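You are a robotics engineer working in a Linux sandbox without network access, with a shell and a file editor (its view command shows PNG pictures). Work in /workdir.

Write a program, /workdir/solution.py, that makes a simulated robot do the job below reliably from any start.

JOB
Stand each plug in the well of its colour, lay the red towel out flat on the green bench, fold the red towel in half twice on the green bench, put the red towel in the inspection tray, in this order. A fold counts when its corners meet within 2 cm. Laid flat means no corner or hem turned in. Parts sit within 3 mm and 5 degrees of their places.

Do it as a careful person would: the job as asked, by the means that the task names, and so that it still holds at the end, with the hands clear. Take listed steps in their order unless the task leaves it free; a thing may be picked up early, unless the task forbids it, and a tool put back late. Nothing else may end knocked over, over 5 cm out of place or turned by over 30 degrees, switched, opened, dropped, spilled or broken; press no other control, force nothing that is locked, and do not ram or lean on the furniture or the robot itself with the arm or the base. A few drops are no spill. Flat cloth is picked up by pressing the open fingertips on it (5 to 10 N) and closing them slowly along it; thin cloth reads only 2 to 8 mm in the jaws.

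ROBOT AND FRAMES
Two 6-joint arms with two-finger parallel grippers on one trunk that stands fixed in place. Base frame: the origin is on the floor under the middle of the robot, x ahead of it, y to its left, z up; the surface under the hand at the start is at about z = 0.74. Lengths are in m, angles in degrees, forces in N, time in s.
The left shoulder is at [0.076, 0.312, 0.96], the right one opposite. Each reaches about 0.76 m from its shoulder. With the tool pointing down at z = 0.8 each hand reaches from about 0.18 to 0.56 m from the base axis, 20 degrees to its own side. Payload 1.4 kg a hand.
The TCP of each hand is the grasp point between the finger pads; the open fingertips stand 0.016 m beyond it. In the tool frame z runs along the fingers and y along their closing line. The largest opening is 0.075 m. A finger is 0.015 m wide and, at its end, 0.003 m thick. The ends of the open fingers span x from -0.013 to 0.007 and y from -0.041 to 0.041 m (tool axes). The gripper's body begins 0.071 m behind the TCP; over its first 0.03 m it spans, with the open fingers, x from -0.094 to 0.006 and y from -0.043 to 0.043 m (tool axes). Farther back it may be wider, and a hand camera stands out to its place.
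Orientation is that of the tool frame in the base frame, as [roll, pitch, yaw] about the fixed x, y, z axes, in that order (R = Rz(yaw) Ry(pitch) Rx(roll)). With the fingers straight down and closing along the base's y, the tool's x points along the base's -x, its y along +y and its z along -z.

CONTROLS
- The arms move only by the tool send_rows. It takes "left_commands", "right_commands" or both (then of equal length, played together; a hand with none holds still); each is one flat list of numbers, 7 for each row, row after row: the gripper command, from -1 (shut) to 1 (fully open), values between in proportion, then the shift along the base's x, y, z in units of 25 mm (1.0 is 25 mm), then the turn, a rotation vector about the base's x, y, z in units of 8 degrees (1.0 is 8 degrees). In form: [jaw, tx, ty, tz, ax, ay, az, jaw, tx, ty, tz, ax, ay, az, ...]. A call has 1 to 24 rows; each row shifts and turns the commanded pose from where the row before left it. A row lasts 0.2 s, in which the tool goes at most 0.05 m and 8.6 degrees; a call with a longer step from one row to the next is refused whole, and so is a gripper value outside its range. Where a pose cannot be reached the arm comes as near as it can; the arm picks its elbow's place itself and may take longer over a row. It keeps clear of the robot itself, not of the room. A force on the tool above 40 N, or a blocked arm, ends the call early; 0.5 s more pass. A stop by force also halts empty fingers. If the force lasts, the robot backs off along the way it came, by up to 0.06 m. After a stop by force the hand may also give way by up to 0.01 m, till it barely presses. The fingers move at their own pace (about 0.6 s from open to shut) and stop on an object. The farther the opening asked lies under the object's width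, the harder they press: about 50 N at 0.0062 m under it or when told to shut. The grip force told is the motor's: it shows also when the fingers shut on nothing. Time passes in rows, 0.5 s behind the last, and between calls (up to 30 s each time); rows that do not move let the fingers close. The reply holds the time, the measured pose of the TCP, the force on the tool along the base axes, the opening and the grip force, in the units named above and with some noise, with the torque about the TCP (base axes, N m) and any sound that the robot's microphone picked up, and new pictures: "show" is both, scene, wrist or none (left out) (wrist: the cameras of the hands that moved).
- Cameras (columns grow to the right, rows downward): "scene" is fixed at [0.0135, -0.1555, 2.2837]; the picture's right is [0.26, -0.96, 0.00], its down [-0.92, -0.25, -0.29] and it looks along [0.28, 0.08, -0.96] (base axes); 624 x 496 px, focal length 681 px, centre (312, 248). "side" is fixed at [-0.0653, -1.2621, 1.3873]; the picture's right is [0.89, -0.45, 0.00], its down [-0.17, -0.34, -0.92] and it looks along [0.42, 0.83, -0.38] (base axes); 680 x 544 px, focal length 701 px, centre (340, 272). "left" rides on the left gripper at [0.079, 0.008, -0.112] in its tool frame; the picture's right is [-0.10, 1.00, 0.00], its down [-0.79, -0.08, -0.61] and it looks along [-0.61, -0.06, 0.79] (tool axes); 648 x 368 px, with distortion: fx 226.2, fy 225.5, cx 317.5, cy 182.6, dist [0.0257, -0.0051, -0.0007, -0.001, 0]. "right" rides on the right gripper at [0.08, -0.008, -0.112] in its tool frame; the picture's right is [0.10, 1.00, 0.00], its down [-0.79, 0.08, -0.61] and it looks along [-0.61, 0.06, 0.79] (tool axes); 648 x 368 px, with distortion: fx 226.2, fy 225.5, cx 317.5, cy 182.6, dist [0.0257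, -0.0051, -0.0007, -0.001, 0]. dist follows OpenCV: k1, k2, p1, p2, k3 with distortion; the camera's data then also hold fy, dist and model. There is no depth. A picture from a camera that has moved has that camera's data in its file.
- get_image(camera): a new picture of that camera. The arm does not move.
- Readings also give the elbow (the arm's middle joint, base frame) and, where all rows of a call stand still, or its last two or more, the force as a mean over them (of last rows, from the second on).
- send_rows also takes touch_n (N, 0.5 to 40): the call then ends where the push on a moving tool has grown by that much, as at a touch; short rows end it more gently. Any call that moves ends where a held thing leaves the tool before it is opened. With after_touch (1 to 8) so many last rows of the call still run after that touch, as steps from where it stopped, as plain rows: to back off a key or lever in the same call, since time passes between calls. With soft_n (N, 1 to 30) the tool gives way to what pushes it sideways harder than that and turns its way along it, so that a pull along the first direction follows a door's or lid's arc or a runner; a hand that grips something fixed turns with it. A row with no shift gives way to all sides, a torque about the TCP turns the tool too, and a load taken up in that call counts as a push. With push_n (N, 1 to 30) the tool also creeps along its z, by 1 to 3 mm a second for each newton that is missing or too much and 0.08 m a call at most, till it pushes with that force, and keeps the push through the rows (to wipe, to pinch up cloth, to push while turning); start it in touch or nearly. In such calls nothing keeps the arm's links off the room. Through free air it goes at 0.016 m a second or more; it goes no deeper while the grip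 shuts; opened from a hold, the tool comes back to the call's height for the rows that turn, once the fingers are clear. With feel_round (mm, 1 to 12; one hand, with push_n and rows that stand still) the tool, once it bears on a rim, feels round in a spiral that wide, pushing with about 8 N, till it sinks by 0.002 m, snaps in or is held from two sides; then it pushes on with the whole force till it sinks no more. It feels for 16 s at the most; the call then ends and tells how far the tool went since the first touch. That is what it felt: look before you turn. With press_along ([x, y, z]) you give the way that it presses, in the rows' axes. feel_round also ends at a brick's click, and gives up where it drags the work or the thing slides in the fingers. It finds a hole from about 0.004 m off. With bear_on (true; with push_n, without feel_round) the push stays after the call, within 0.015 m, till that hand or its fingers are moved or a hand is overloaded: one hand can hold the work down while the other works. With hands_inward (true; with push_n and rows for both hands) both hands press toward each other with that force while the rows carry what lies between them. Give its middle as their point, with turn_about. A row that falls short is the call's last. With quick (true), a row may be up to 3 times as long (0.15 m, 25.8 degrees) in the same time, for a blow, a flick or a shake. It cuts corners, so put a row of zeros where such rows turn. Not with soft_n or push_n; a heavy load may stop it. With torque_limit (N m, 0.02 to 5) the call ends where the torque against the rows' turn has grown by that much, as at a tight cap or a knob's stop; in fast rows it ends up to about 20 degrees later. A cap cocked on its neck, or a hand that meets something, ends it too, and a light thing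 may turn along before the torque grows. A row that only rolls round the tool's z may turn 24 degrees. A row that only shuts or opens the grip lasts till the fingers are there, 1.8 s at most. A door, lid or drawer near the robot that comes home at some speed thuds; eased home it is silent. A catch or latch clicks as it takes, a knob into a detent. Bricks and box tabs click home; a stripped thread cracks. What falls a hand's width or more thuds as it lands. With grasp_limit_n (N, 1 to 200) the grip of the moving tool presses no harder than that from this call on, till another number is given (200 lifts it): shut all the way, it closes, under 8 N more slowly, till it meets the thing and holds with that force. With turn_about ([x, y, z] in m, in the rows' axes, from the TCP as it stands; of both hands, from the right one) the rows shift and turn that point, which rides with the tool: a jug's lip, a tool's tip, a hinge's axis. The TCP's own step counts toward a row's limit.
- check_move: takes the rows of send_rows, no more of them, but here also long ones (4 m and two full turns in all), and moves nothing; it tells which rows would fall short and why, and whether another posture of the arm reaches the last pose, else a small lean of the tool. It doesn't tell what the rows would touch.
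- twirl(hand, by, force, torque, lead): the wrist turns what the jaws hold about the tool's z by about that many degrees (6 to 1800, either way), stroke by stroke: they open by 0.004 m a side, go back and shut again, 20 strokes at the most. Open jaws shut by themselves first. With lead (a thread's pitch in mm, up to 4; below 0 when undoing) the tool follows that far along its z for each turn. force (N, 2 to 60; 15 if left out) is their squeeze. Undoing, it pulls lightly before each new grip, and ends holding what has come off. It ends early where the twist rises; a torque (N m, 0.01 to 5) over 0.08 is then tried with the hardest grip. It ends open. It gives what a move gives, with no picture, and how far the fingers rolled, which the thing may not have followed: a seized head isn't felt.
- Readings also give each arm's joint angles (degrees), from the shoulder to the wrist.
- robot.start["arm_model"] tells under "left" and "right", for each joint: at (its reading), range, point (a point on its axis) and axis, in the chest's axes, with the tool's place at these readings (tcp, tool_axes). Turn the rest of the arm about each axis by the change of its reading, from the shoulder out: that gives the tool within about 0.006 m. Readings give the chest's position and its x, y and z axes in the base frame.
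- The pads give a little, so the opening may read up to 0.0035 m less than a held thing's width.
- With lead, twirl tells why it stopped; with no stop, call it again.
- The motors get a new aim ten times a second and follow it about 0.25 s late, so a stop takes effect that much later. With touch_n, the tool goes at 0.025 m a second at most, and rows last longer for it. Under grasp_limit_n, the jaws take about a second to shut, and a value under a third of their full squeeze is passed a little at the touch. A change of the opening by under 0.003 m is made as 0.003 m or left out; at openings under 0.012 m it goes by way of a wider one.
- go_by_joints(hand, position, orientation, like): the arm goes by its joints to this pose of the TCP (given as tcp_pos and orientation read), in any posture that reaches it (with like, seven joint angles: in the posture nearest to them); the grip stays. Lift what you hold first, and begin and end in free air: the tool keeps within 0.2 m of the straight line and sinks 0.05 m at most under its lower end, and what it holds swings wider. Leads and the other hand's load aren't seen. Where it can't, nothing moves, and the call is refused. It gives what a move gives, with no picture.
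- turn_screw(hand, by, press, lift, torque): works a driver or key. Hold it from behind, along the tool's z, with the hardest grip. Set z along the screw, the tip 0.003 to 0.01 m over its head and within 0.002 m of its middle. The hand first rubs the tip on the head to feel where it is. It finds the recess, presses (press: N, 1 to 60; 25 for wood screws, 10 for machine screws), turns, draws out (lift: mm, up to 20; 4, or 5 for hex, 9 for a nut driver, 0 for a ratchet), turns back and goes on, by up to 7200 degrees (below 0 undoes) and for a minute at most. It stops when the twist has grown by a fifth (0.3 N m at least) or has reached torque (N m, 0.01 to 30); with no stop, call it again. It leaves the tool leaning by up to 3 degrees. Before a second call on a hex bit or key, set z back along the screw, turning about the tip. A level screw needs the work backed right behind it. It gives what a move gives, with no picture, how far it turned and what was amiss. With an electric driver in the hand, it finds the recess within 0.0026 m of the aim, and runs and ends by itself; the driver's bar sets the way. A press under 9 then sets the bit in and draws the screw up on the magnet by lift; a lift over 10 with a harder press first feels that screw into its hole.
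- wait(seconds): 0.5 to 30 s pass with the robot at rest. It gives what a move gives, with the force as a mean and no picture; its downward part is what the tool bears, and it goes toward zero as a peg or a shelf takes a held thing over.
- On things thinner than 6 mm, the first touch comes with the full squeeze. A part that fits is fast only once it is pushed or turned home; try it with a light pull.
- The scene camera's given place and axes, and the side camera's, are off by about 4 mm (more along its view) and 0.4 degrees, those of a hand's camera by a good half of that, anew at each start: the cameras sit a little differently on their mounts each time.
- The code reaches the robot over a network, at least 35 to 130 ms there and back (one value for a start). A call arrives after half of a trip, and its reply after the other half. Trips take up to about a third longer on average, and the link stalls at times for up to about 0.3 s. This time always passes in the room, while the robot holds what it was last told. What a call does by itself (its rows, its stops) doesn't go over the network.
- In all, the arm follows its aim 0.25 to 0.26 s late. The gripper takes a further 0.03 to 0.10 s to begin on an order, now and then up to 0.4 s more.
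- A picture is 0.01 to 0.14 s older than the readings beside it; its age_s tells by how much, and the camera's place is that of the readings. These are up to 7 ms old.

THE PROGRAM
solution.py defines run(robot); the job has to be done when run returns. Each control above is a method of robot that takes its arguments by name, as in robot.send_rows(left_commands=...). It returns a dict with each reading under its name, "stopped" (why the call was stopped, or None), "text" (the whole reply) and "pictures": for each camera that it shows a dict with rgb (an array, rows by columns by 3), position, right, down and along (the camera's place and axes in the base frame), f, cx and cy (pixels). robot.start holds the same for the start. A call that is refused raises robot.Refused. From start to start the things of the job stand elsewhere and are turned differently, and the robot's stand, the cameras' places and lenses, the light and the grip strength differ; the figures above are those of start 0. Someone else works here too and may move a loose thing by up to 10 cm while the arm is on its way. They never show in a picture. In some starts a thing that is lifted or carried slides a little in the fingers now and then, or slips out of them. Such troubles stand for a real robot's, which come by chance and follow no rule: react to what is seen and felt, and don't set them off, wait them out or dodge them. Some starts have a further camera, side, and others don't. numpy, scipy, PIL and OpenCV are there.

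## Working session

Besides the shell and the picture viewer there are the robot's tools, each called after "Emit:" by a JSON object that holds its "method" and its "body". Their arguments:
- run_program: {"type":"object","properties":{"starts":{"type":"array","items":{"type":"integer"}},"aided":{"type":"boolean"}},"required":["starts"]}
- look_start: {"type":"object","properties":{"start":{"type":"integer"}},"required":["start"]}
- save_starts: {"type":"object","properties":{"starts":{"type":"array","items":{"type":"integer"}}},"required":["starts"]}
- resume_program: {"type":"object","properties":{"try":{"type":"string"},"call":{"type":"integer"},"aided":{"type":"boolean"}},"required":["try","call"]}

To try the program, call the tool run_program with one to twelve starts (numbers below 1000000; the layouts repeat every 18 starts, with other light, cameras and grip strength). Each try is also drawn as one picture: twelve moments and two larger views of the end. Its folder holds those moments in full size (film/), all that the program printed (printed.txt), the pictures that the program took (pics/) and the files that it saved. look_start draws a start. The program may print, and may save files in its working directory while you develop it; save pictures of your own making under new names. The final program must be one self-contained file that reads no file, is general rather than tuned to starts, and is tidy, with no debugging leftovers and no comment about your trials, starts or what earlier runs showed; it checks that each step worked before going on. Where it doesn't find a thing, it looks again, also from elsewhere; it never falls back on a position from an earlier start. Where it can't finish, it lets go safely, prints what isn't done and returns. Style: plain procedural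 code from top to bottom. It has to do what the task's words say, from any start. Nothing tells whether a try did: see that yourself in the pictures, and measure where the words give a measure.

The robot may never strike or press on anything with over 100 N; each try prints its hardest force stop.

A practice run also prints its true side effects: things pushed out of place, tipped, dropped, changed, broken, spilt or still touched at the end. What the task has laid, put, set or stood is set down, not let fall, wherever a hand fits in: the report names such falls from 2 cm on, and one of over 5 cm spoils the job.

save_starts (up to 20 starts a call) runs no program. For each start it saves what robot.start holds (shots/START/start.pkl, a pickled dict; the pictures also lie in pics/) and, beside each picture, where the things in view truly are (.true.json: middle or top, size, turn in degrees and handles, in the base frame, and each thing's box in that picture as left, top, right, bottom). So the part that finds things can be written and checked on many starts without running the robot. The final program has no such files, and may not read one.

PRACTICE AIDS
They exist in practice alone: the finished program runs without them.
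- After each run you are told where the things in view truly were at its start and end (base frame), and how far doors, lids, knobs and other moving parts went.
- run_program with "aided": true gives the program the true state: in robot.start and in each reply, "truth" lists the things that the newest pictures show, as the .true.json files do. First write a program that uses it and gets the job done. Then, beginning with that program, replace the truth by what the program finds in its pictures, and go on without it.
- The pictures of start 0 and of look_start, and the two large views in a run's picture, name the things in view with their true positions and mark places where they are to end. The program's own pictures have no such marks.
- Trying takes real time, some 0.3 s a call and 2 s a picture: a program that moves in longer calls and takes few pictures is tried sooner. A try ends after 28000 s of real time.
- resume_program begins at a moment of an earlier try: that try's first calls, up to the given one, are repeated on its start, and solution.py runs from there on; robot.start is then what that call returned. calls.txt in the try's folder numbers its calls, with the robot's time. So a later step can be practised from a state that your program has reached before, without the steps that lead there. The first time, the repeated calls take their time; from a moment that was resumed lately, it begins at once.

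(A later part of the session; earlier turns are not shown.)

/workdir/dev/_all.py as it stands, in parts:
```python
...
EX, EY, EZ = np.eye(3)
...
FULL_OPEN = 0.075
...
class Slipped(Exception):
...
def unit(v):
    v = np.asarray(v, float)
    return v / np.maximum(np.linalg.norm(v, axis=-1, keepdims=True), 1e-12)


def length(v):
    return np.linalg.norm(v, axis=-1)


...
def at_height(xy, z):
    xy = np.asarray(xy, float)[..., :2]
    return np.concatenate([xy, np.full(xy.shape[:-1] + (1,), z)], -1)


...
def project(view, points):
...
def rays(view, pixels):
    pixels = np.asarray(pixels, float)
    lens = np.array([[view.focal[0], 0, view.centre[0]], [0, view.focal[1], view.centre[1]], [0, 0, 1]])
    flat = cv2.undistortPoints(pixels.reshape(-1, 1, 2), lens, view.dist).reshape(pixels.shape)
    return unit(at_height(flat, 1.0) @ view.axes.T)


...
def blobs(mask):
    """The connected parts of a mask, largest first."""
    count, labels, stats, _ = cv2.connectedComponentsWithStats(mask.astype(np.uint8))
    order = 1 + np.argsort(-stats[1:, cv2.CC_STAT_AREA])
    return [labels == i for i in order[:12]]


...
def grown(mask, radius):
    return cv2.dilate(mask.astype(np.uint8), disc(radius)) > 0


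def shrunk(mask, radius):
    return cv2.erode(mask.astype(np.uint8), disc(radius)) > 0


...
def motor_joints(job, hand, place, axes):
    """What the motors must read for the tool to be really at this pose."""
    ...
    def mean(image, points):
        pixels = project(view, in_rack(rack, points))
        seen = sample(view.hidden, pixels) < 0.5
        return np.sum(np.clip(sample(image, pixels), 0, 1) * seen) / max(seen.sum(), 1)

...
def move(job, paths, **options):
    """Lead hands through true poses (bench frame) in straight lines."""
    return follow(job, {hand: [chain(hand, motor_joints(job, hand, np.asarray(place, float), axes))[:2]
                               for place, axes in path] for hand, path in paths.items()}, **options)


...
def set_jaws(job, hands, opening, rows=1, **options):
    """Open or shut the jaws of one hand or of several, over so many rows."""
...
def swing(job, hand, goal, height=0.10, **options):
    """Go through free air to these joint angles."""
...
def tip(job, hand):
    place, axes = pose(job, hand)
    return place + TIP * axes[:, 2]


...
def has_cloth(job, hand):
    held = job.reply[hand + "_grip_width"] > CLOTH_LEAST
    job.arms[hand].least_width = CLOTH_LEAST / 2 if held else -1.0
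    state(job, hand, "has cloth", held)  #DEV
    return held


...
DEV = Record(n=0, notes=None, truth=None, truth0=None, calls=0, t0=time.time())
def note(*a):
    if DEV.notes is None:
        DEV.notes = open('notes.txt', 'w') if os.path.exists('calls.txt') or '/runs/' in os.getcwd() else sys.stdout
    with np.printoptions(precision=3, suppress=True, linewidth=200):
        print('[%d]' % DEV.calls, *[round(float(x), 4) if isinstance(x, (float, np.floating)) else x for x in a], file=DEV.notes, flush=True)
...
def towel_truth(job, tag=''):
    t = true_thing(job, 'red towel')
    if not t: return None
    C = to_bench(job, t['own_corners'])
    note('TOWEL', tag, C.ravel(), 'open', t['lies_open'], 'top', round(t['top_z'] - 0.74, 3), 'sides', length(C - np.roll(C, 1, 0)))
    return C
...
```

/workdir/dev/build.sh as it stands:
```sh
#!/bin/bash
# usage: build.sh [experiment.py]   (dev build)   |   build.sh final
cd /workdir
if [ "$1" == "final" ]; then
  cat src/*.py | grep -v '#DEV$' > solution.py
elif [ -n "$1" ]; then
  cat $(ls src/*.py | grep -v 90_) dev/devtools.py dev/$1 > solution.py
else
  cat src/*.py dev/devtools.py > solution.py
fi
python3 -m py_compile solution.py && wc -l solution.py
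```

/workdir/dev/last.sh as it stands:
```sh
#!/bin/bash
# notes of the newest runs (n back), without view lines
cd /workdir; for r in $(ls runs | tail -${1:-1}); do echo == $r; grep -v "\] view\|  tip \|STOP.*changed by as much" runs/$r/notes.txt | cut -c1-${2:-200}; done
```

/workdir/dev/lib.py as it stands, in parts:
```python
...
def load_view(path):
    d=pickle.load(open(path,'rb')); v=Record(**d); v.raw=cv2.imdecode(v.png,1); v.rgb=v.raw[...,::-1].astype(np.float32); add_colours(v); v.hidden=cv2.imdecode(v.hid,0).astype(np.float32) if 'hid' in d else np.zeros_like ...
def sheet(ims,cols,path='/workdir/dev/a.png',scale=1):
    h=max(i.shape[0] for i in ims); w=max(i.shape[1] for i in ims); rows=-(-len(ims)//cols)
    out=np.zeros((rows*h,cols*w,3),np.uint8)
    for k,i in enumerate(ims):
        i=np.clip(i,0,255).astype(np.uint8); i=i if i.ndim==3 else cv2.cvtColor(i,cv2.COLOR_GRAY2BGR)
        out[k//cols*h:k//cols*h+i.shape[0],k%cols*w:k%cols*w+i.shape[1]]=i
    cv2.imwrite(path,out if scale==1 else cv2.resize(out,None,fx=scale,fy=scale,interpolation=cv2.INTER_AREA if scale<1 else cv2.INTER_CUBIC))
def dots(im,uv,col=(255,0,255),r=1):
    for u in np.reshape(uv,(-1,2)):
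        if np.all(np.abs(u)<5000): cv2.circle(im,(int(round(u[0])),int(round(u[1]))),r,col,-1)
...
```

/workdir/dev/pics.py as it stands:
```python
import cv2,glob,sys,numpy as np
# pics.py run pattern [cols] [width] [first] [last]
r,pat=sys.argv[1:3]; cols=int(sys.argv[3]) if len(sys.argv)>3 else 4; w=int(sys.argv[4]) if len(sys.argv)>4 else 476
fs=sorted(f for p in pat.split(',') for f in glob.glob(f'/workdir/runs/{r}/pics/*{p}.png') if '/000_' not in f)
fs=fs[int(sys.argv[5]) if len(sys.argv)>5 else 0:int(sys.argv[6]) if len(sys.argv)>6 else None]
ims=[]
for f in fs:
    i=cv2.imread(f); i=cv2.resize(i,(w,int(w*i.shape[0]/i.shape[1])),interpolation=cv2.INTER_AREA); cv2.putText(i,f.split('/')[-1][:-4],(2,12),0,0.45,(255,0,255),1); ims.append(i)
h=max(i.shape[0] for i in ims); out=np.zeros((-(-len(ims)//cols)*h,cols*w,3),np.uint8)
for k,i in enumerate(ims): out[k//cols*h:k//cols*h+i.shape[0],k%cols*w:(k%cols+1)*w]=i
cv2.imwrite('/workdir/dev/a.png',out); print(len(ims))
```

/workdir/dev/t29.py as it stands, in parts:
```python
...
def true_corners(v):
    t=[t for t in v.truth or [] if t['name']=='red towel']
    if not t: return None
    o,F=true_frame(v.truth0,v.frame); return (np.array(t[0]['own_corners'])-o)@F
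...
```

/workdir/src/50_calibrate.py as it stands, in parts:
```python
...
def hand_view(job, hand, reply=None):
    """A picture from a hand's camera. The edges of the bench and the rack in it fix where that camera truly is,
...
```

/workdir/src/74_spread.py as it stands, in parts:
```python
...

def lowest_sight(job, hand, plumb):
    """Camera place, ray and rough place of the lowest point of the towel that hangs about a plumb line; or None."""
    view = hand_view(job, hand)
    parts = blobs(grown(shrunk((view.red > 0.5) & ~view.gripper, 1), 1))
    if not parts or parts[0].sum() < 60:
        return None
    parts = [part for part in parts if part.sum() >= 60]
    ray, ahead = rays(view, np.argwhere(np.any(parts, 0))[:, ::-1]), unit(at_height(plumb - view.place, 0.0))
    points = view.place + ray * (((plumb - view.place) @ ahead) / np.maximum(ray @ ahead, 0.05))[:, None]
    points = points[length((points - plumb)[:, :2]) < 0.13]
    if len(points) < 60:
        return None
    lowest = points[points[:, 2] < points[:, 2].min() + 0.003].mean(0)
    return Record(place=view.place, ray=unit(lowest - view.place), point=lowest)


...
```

Emit:
{"method": "resume_program", "body": {"try": "008_start14", "call": 271, "aided": true}}

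```text
start 14: the program ran to its end; ended at 529 s after 47 calls; force stops 0; side effects: none; picture: runs/010_start14/film.png
truly, at the start (base frame, m): white setting plug middle [0.573, 0.45, 0.768], turned -61.0 degrees; yellow setting plug middle [0.393, 0.391, 0.768], turned 35.0 degrees; orange setting plug middle [0.748, 0.447, 0.768], turned -49.0 degrees; green setting plug middle [0.485, 0.511, 0.768], turned 53.0 degrees; blue setting plug middle [0.414, 0.507, 0.768], turned -133.0 degrees; black setting plug middle [0.387, 0.579, 0.768], turned -151.0 degrees; red towel middle [0.317, 0.253, 0.76], its own corners [[0.342, 0.247, 0.741], [0.431, 0.2, 0.761], [0.242, 0.265, 0.741], [0.265, 0.336, 0.741]], 23% lying open; green bench top [0.548, 0.17, 0.74], turned -90.0 degrees; inspection tray top [0.447, -0.12, 0.744], turned -90.0 degrees; inspection tray middle [0.408, -0.12, 0.752], turned -90.0 degrees
truly, at the end (base frame, m): white setting plug middle [0.294, -0.018, 0.776], turned 73.0 degrees; yellow setting plug middle [0.294, -0.058, 0.776], turned -40.0 degrees; orange setting plug middle [0.294, -0.098, 0.776], turned -149.0 degrees; green setting plug middle [0.294, -0.138, 0.776], turned 130.0 degrees; blue setting plug middle [0.294, -0.178, 0.776], turned 165.0 degrees; black setting plug middle [0.294, -0.218, 0.776], turned 105.0 degrees; red towel middle [0.348, 0.487, 0.754], its own corners [[0.323, 0.529, 0.741], [0.565, 0.538, 0.741], [0.29, 0.507, 0.744], [0.292, 0.45, 0.741]], 37% lying open; green bench top [0.548, 0.17, 0.74], turned -90.0 degrees; inspection tray top [0.447, -0.12, 0.744], turned -90.0 degrees; inspection tray middle [0.408, -0.12, 0.752], turned -90.0 degrees
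```

```bash
cd /workdir; dev/last.sh; python3 dev/pics.py $(ls runs | tail -1) side,left,right,scene
```

```text
== 010_start14
[273] TOWEL start [-0.206  0.077  0.001 -0.117  0.03   0.021 -0.306  0.095  0.001 -0.283  0.166  0.001] open 0.23 top 0.074 sides [0.118 0.103 0.201 0.075]
[274] hang plan left [-0.22  0.05  0.62] 90.0
[274] HOLD [-0.142  0.043  0.   ] 2.7404 349.8326
[281] pressed left [-0.144  0.042  0.016] F [0.0, 0.6, 9.9] w 0.0498 0.1  [ 0.055 -1.512 -0.042]
[282] STOP stopped in row 2 (left hand): the held thing left the tool; the commanded pose is now the measured one
[283] pinched left [-0.144  0.043  0.017] F [-0.6, 0.4, 0.9] w 0.0066 48.1  [ 0.736 -0.541  0.954]
[284] has cloth left [-0.145  0.043  0.026] F [1.4, -0.3, -1.0] w 0.0066 47.9  True
[294] lowest [-0.292  0.071  0.166] [array([-0.283,  0.047,  0.168]), array([-0.298,  0.047,  0.158])] plumb [-0.22   0.048  0.621]
[294] TOWEL hanging [-0.257 -0.011  0.317 -0.243  0.053  0.655 -0.256  0.078  0.325 -0.307  0.103  0.164] open 0.14 top 0.655 sides [0.197 0.344 0.331 0.171]
[298] has cloth right [-0.29   0.071  0.178] F [0.5, 0.1, -0.2] w 0.0 45.9  False
[300] TOWEL caught [-0.274 -0.007  0.321 -0.243  0.053  0.655 -0.251  0.07   0.324 -0.295  0.115  0.164] open 0.15 top 0.655 sides [0.2   0.341 0.332 0.172]
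[300] span 0.4519 0.1259
[302] stretch left [-0.244  0.34   0.364] F [1.3, 1.2, 2.6] w 0.0066 48.7  0.437
[302] stretch right [-0.247 -0.1    0.363] F [1.5, 3.1, 2.1] w 0.0 45.0  0.437
[303] stretch left [-0.245  0.346  0.365] F [-1.5, -1.7, -1.6] w 0.0066 48.5  0.4478
[303] stretch right [-0.244 -0.105  0.364] F [1.0, 1.8, 3.7] w 0.0 45.7  0.4478
[304] stretch left [-0.245  0.349  0.364] F [-1.2, -0.5, -1.1] w 0.0066 48.5  0.454
[304] stretch right [-0.243 -0.107  0.367] F [-2.0, -2.2, -2.1] w 0.0 45.4  0.454
[305] stretch left [-0.243  0.357  0.365] F [-2.0, -1.7, -1.5] w 0.0066 48.2  0.4684
[305] stretch right [-0.245 -0.113  0.365] F [-1.4, -1.4, -2.6] w 0.0 45.8  0.4684
[307] TOWEL stretched [-0.262  0.341  0.05  -0.222  0.351  0.388 -0.285  0.326  0.091 -0.263  0.283  0.002] open 0.16 top 0.391 sides [0.075 0.341 0.305 0.101]
[315] TOWEL triangle [-0.225  0.359  0.001  0.017  0.368  0.001 -0.258  0.337  0.004 -0.256  0.28   0.001] open 0.37 top 0.062 sides [0.085 0.242 0.277 0.057]
[318] CHECKPOINT tri call 318 clock 528.7
15
```

View /workdir/dev/a.png

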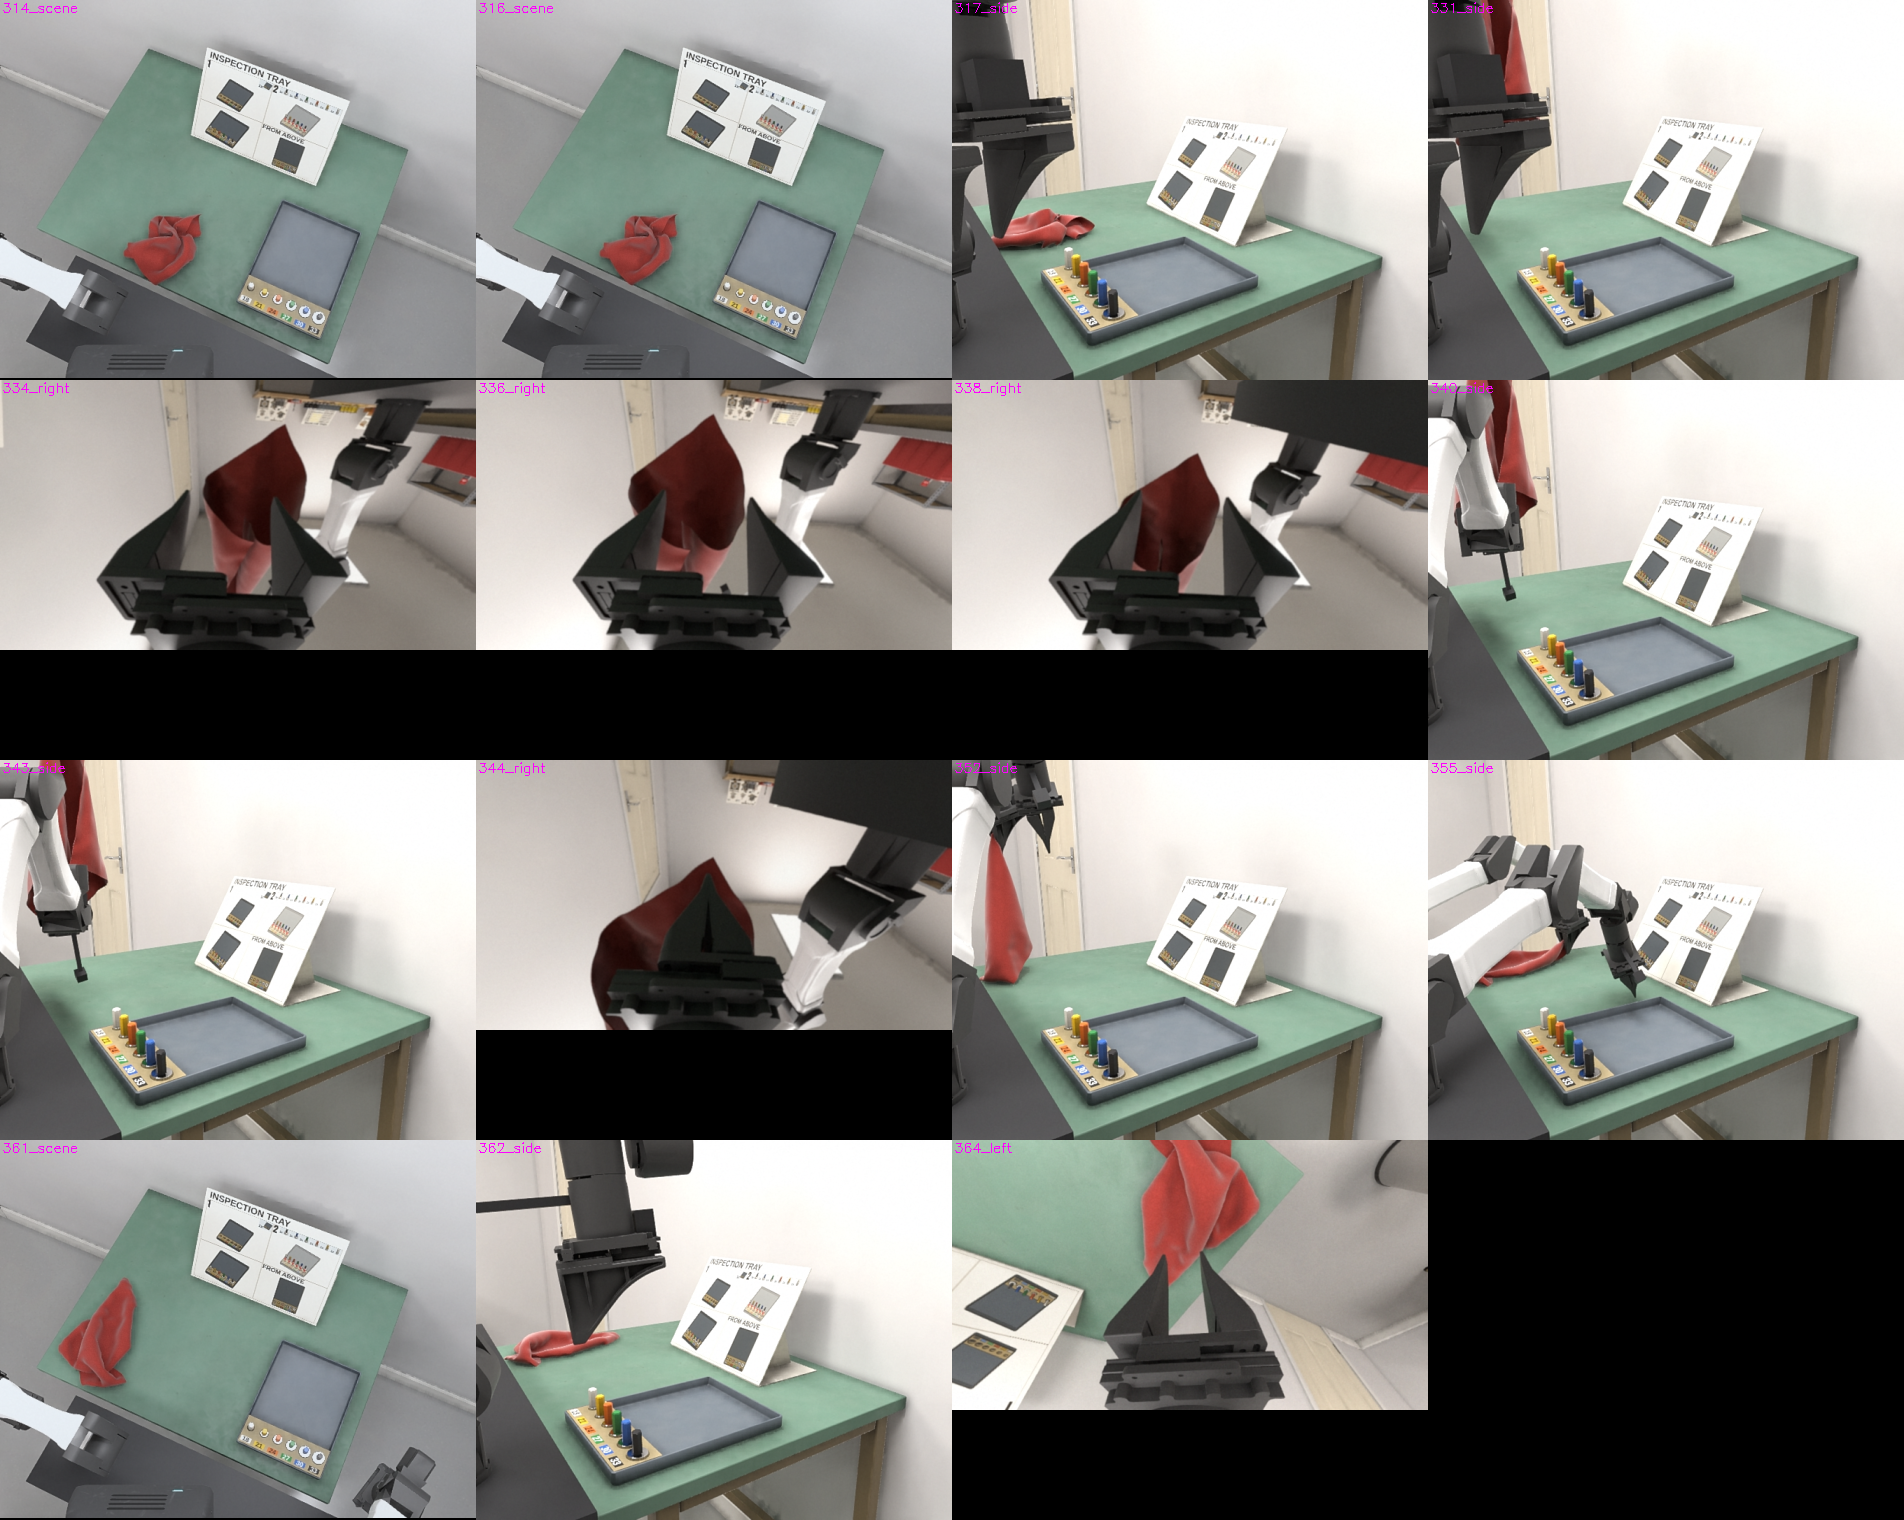

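```bash
cd /workdir/dev; cat > t31.py <<'E'
from t29 import *
r=sys.argv[1]; ims=[]
for f in sorted(glob.glob(f'../runs/{r}/v/*right.pkl'))[:int(sys.argv[2])]:
    v=load_view(f); C=true_corners(v); k=np.argmin(C[:,2]); im=v.raw.copy(); uv=project(v,C); dots(im,uv,(0,255,255),2)
    m=v.red>0.5; im[m&~shrunk(m,1)]=(255,0,255)
    print(v.calls,C[k],'cam',v.place,'px',uv[k],v.agreeing); ims.append(im)
sheet(ims,2,scale=1.3)
E
python3 t31.py 010_start14 4
```

```text
290 [-0.302  0.107  0.164] cam [-0.215 -0.2    0.15 ] px [388.794  58.517] 0
292 [-0.29   0.117  0.163] cam [-0.275 -0.171  0.158] px [325.512  42.949] 0
294 [-0.307  0.103  0.164] cam [-0.277 -0.17   0.106] px [335.533  97.551] 0
300 [-0.295  0.115  0.164] cam [-0.284 -0.047  0.106] px [323.048 130.16 ] 0
```

View /workdir/dev/a.png

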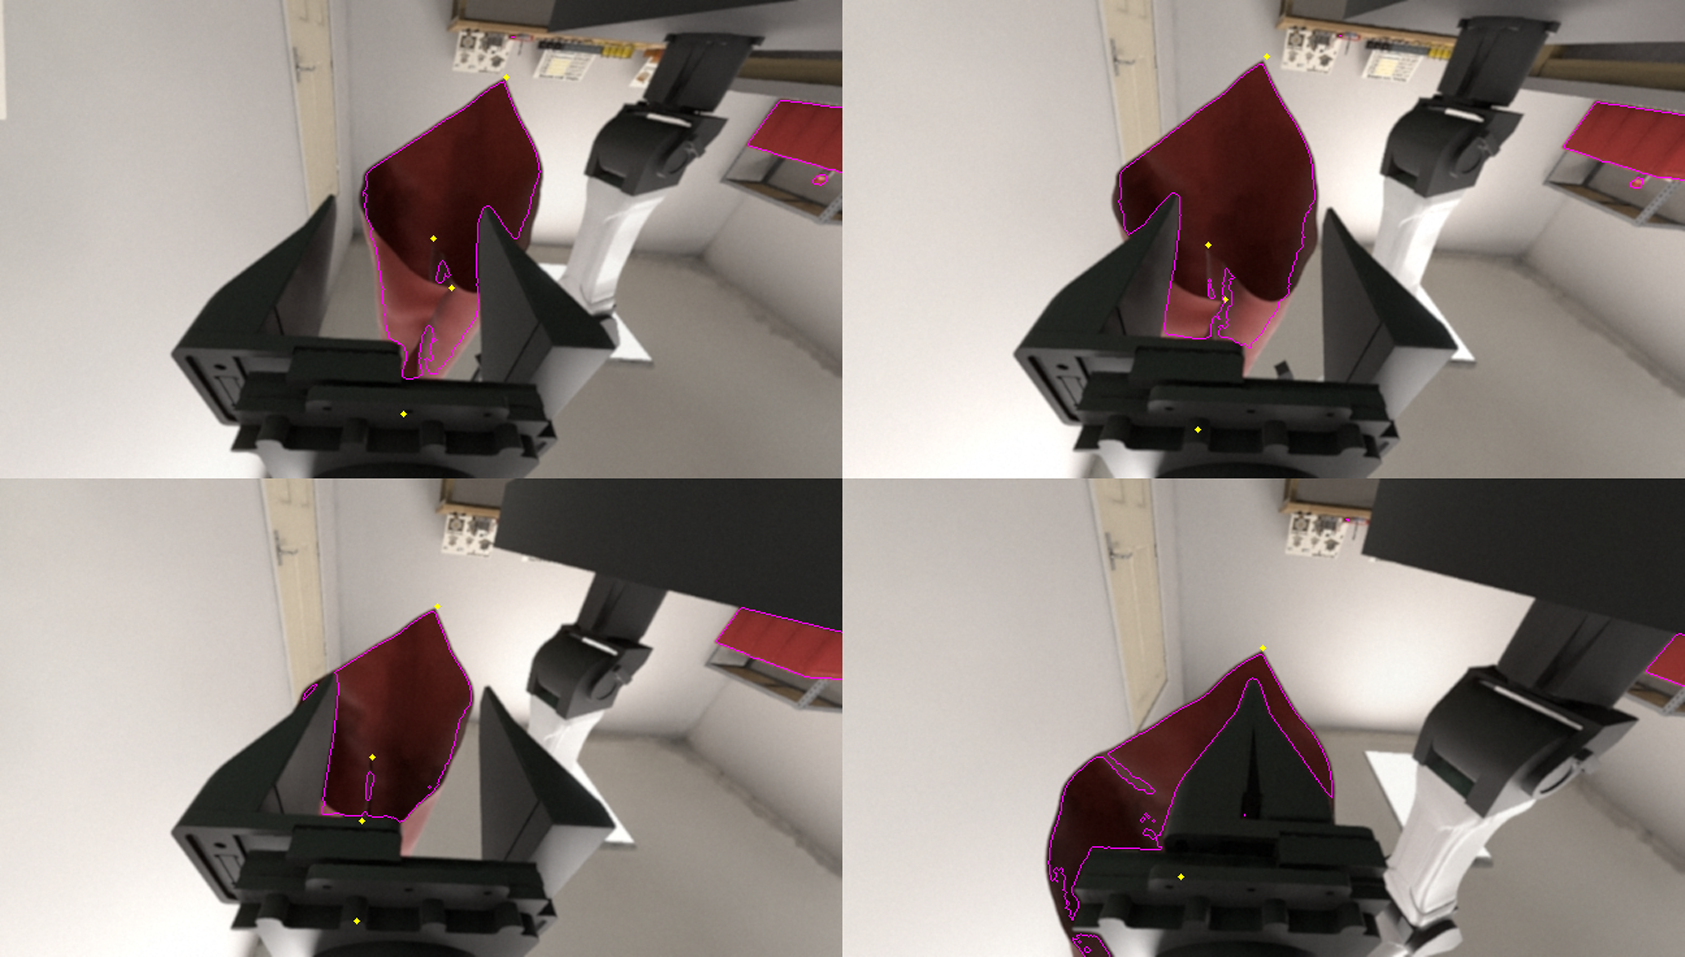

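```bash
cd /workdir; python3 - <<'E'
p='src/74_spread.py'; s=open(p).read()
s=s[:s.index('def lowest_sight')]+'''def lowest_point(job, hand, near, height=None):
    """The lowest point of the hanging towel as a hand's camera sees it, or None. The picture gives only its direction:
    the rest comes from its height, if that is known, or else from a point that it is near."""
    view = hand_view(job, hand)
    ahead, found = unit(at_height(near - view.place, 0.0)), []
    for part in blobs(grown(shrunk((view.red > 0.5) & ~view.gripper, 1), 1)):
        ray = rays(view, np.argwhere(part)[:, ::-1])
        points = view.place + ray * (((near - view.place) @ ahead) / np.maximum(ray @ ahead, 0.05))[:, None]
        if len(points) > 150 and np.min(length((points - near)[:, :2])) < 0.06:
            found.append(points[length((points - near)[:, :2]) < 0.14])
    if not found:
        return None
    points = np.vstack(found)
    lowest = points[points[:, 2] < points[:, 2].min() + 0.002].mean(0)
    if height is None:
        return lowest
    return view.place + (lowest - view.place) * np.clip((height - view.place[2]) / max(lowest[2] - view.place[2], 0.01), 0.6, 1.6)


def catch_lowest(job, plan):
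    """Take the lowest point of the hanging towel, which is a corner, with the free hand. The towel swings a little, but
    the height of that point stays: it is taken from a level view, and then gives the distance in views from below."""
    hand, axes, ahead = plan.catcher, plan.axes, plan.axes[:, 2]
    plumb = tip(job, plan.holder)
    job.arms[hand].opening = FULL_OPEN
    swing(job, hand, motor_joints(job, hand, at_height(plumb, 0.21) - 0.14 * ahead, axes), rest=3)
    lowest = lowest_point(job, hand, plumb)
    if lowest is None:
        move(job, {hand: [(at_height(plumb, 0.34) - 0.14 * ahead, axes)]}, rest=1)
        lowest = lowest_point(job, hand, plumb)
    for back, rise, by_height in ((0.14, 0.075, False), (0.10, 0.005, True), (0.04, 0.012, True)):
        if lowest is None:
            return False
        move(job, {hand: [(at_height(lowest, max(lowest[2] + rise, 0.135)) - back * ahead, axes)]}, speed=0.1, rest=1)
        lowest = lowest_point(job, hand, lowest, lowest[2] if by_height else None)
        note("lowest", lowest, "plumb", plumb)  #DEV
        towel_truth(job, "hanging")  #DEV
    if lowest is None:
        return False
    move(job, {hand: [(lowest + 0.010 * EZ + 0.006 * ahead, axes)]}, speed=0.08)
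    hand_view(job, hand)  #DEV
    set_jaws(job, hand, 0.0, rows=4)
    set_jaws(job, hand, 0.0)
    has_cloth(job, hand)
    return True
'''
open(p,'w').write(s)
E
dev/build.sh exp_t2.py
```

```text
1808 solution.py
```

Emit:
{"method": "resume_program", "body": {"try": "008_start14", "call": 271, "aided": true}}

```text
start 14: the program ran to its end; ended at 531 s after 50 calls; force stops 0; side effects: none; picture: runs/011_start14/film.png
truly, at the start (base frame, m): white setting plug middle [0.573, 0.45, 0.768], turned -61.0 degrees; yellow setting plug middle [0.393, 0.391, 0.768], turned 35.0 degrees; orange setting plug middle [0.748, 0.447, 0.768], turned -49.0 degrees; green setting plug middle [0.485, 0.511, 0.768], turned 53.0 degrees; blue setting plug middle [0.414, 0.507, 0.768], turned -133.0 degrees; black setting plug middle [0.387, 0.579, 0.768], turned -151.0 degrees; red towel middle [0.317, 0.253, 0.76], its own corners [[0.342, 0.247, 0.741], [0.431, 0.2, 0.761], [0.242, 0.265, 0.741], [0.265, 0.336, 0.741]], 23% lying open; green bench top [0.548, 0.17, 0.74], turned -90.0 degrees; inspection tray top [0.447, -0.12, 0.744], turned -90.0 degrees; inspection tray middle [0.408, -0.12, 0.752], turned -90.0 degrees
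truly, at the end (base frame, m): white setting plug middle [0.294, -0.018, 0.776], turned 73.0 degrees; yellow setting plug middle [0.294, -0.058, 0.776], turned -40.0 degrees; orange setting plug middle [0.294, -0.098, 0.776], turned -149.0 degrees; green setting plug middle [0.294, -0.138, 0.776], turned 130.0 degrees; blue setting plug middle [0.294, -0.178, 0.776], turned 165.0 degrees; black setting plug middle [0.294, -0.218, 0.776], turned 105.0 degrees; red towel middle [0.34, 0.526, 0.755], its own corners [[0.284, 0.444, 0.741], [0.565, 0.51, 0.754], [0.261, 0.531, 0.77], [0.283, 0.495, 0.741]], 30% lying open; green bench top [0.548, 0.17, 0.74], turned -90.0 degrees; inspection tray top [0.447, -0.12, 0.744], turned -90.0 degrees; inspection tray middle [0.408, -0.12, 0.752], turned -90.0 degrees
```

```bash
cd /workdir; dev/last.sh; python3 dev/pics.py $(ls runs | tail -1) side,left,right,scene 4 476 -10
```

```text
== 011_start14
[273] TOWEL start [-0.206  0.077  0.001 -0.117  0.03   0.021 -0.306  0.095  0.001 -0.283  0.166  0.001] open 0.23 top 0.074 sides [0.118 0.103 0.201 0.075]
[274] hang plan left [-0.22  0.05  0.62] 90.0
[274] HOLD [-0.142  0.043  0.   ] 2.7404 349.8326
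[282] pressed left [-0.144  0.043  0.016] F [-1.8, 0.5, 10.3] w 0.0498 0.1  [ 0.052 -0.443 -0.038]
[284] pinched left [-0.144  0.043  0.016] F [-0.3, 0.3, 9.0] w 0.0083 20.7  [ 0.746 -0.538 -0.045]
[285] has cloth left [-0.144  0.042  0.022] F [-0.1, 0.8, 0.1] w 0.0083 21.0  True
[293] lowest [-0.231  0.051  0.177] plumb [-0.222  0.051  0.619]
[293] TOWEL hanging [-0.24  -0.012  0.303 -0.239  0.053  0.648 -0.246  0.063  0.319 -0.231  0.123  0.167] open 0.13 top 0.648 sides [0.192 0.351 0.329 0.164]
[295] lowest [-0.232  0.136  0.177] plumb [-0.222  0.051  0.619]
[295] TOWEL hanging [-0.241 -0.011  0.303 -0.239  0.053  0.648 -0.246  0.063  0.319 -0.23   0.123  0.168] open 0.13 top 0.648 sides [0.191 0.351 0.329 0.163]
[297] lowest [-0.253  0.146  0.177] plumb [-0.222  0.051  0.619]
[297] TOWEL hanging [-0.228 -0.006  0.302 -0.239  0.053  0.648 -0.254  0.081  0.32  -0.249  0.133  0.169] open 0.13 top 0.648 sides [0.194 0.351 0.33  0.16 ]
[301] has cloth right [-0.251  0.153  0.186] F [-0.4, -0.5, 0.3] w 0.0 13.1  False
[303] TOWEL caught [-0.215  0.011  0.3   -0.239  0.053  0.648 -0.262  0.081  0.32  -0.259  0.179  0.178] open 0.14 top 0.648 sides [0.212 0.351 0.33  0.173]
[303] span 0.4511 0.1256
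[305] stretch left [-0.243  0.337  0.367] F [-1.2, -0.9, -2.2] w 0.0086 22.0  0.4327
[305] stretch right [-0.246 -0.099  0.359] F [2.0, 3.3, 2.6] w 0.0 13.4  0.4327
[306] stretch left [-0.245  0.344  0.364] F [1.8, 1.1, 1.4] w 0.0086 22.1  0.4458
[306] stretch right [-0.243 -0.104  0.364] F [0.1, 2.0, 1.4] w 0.0 13.0  0.4458
[307] stretch left [-0.244  0.348  0.365] F [-0.2, -0.1, 0.1] w 0.0086 21.8  0.4548
[307] stretch right [-0.243 -0.109  0.366] F [-1.8, -3.7, -3.0] w 0.0 13.3  0.4548
[308] stretch left [-0.244  0.355  0.365] F [-1.7, -1.4, -2.2] w 0.0086 21.8  0.4679
[308] stretch right [-0.245 -0.114  0.363] F [-0.2, 0.4, -1.4] w 0.0 13.0  0.4679
[310] TOWEL stretched [-0.219  0.293  0.056 -0.22   0.353  0.377 -0.28   0.358  0.1   -0.274  0.326  0.004] open 0.13 top 0.391 sides [0.083 0.327 0.283 0.101]
[318] TOWEL triangle [-0.264  0.274  0.001  0.017  0.34   0.014 -0.287  0.361  0.03  -0.265  0.325  0.001] open 0.3 top 0.046 sides [0.051 0.289 0.305 0.051]
[321] CHECKPOINT tri call 321 clock 530.8
10
```

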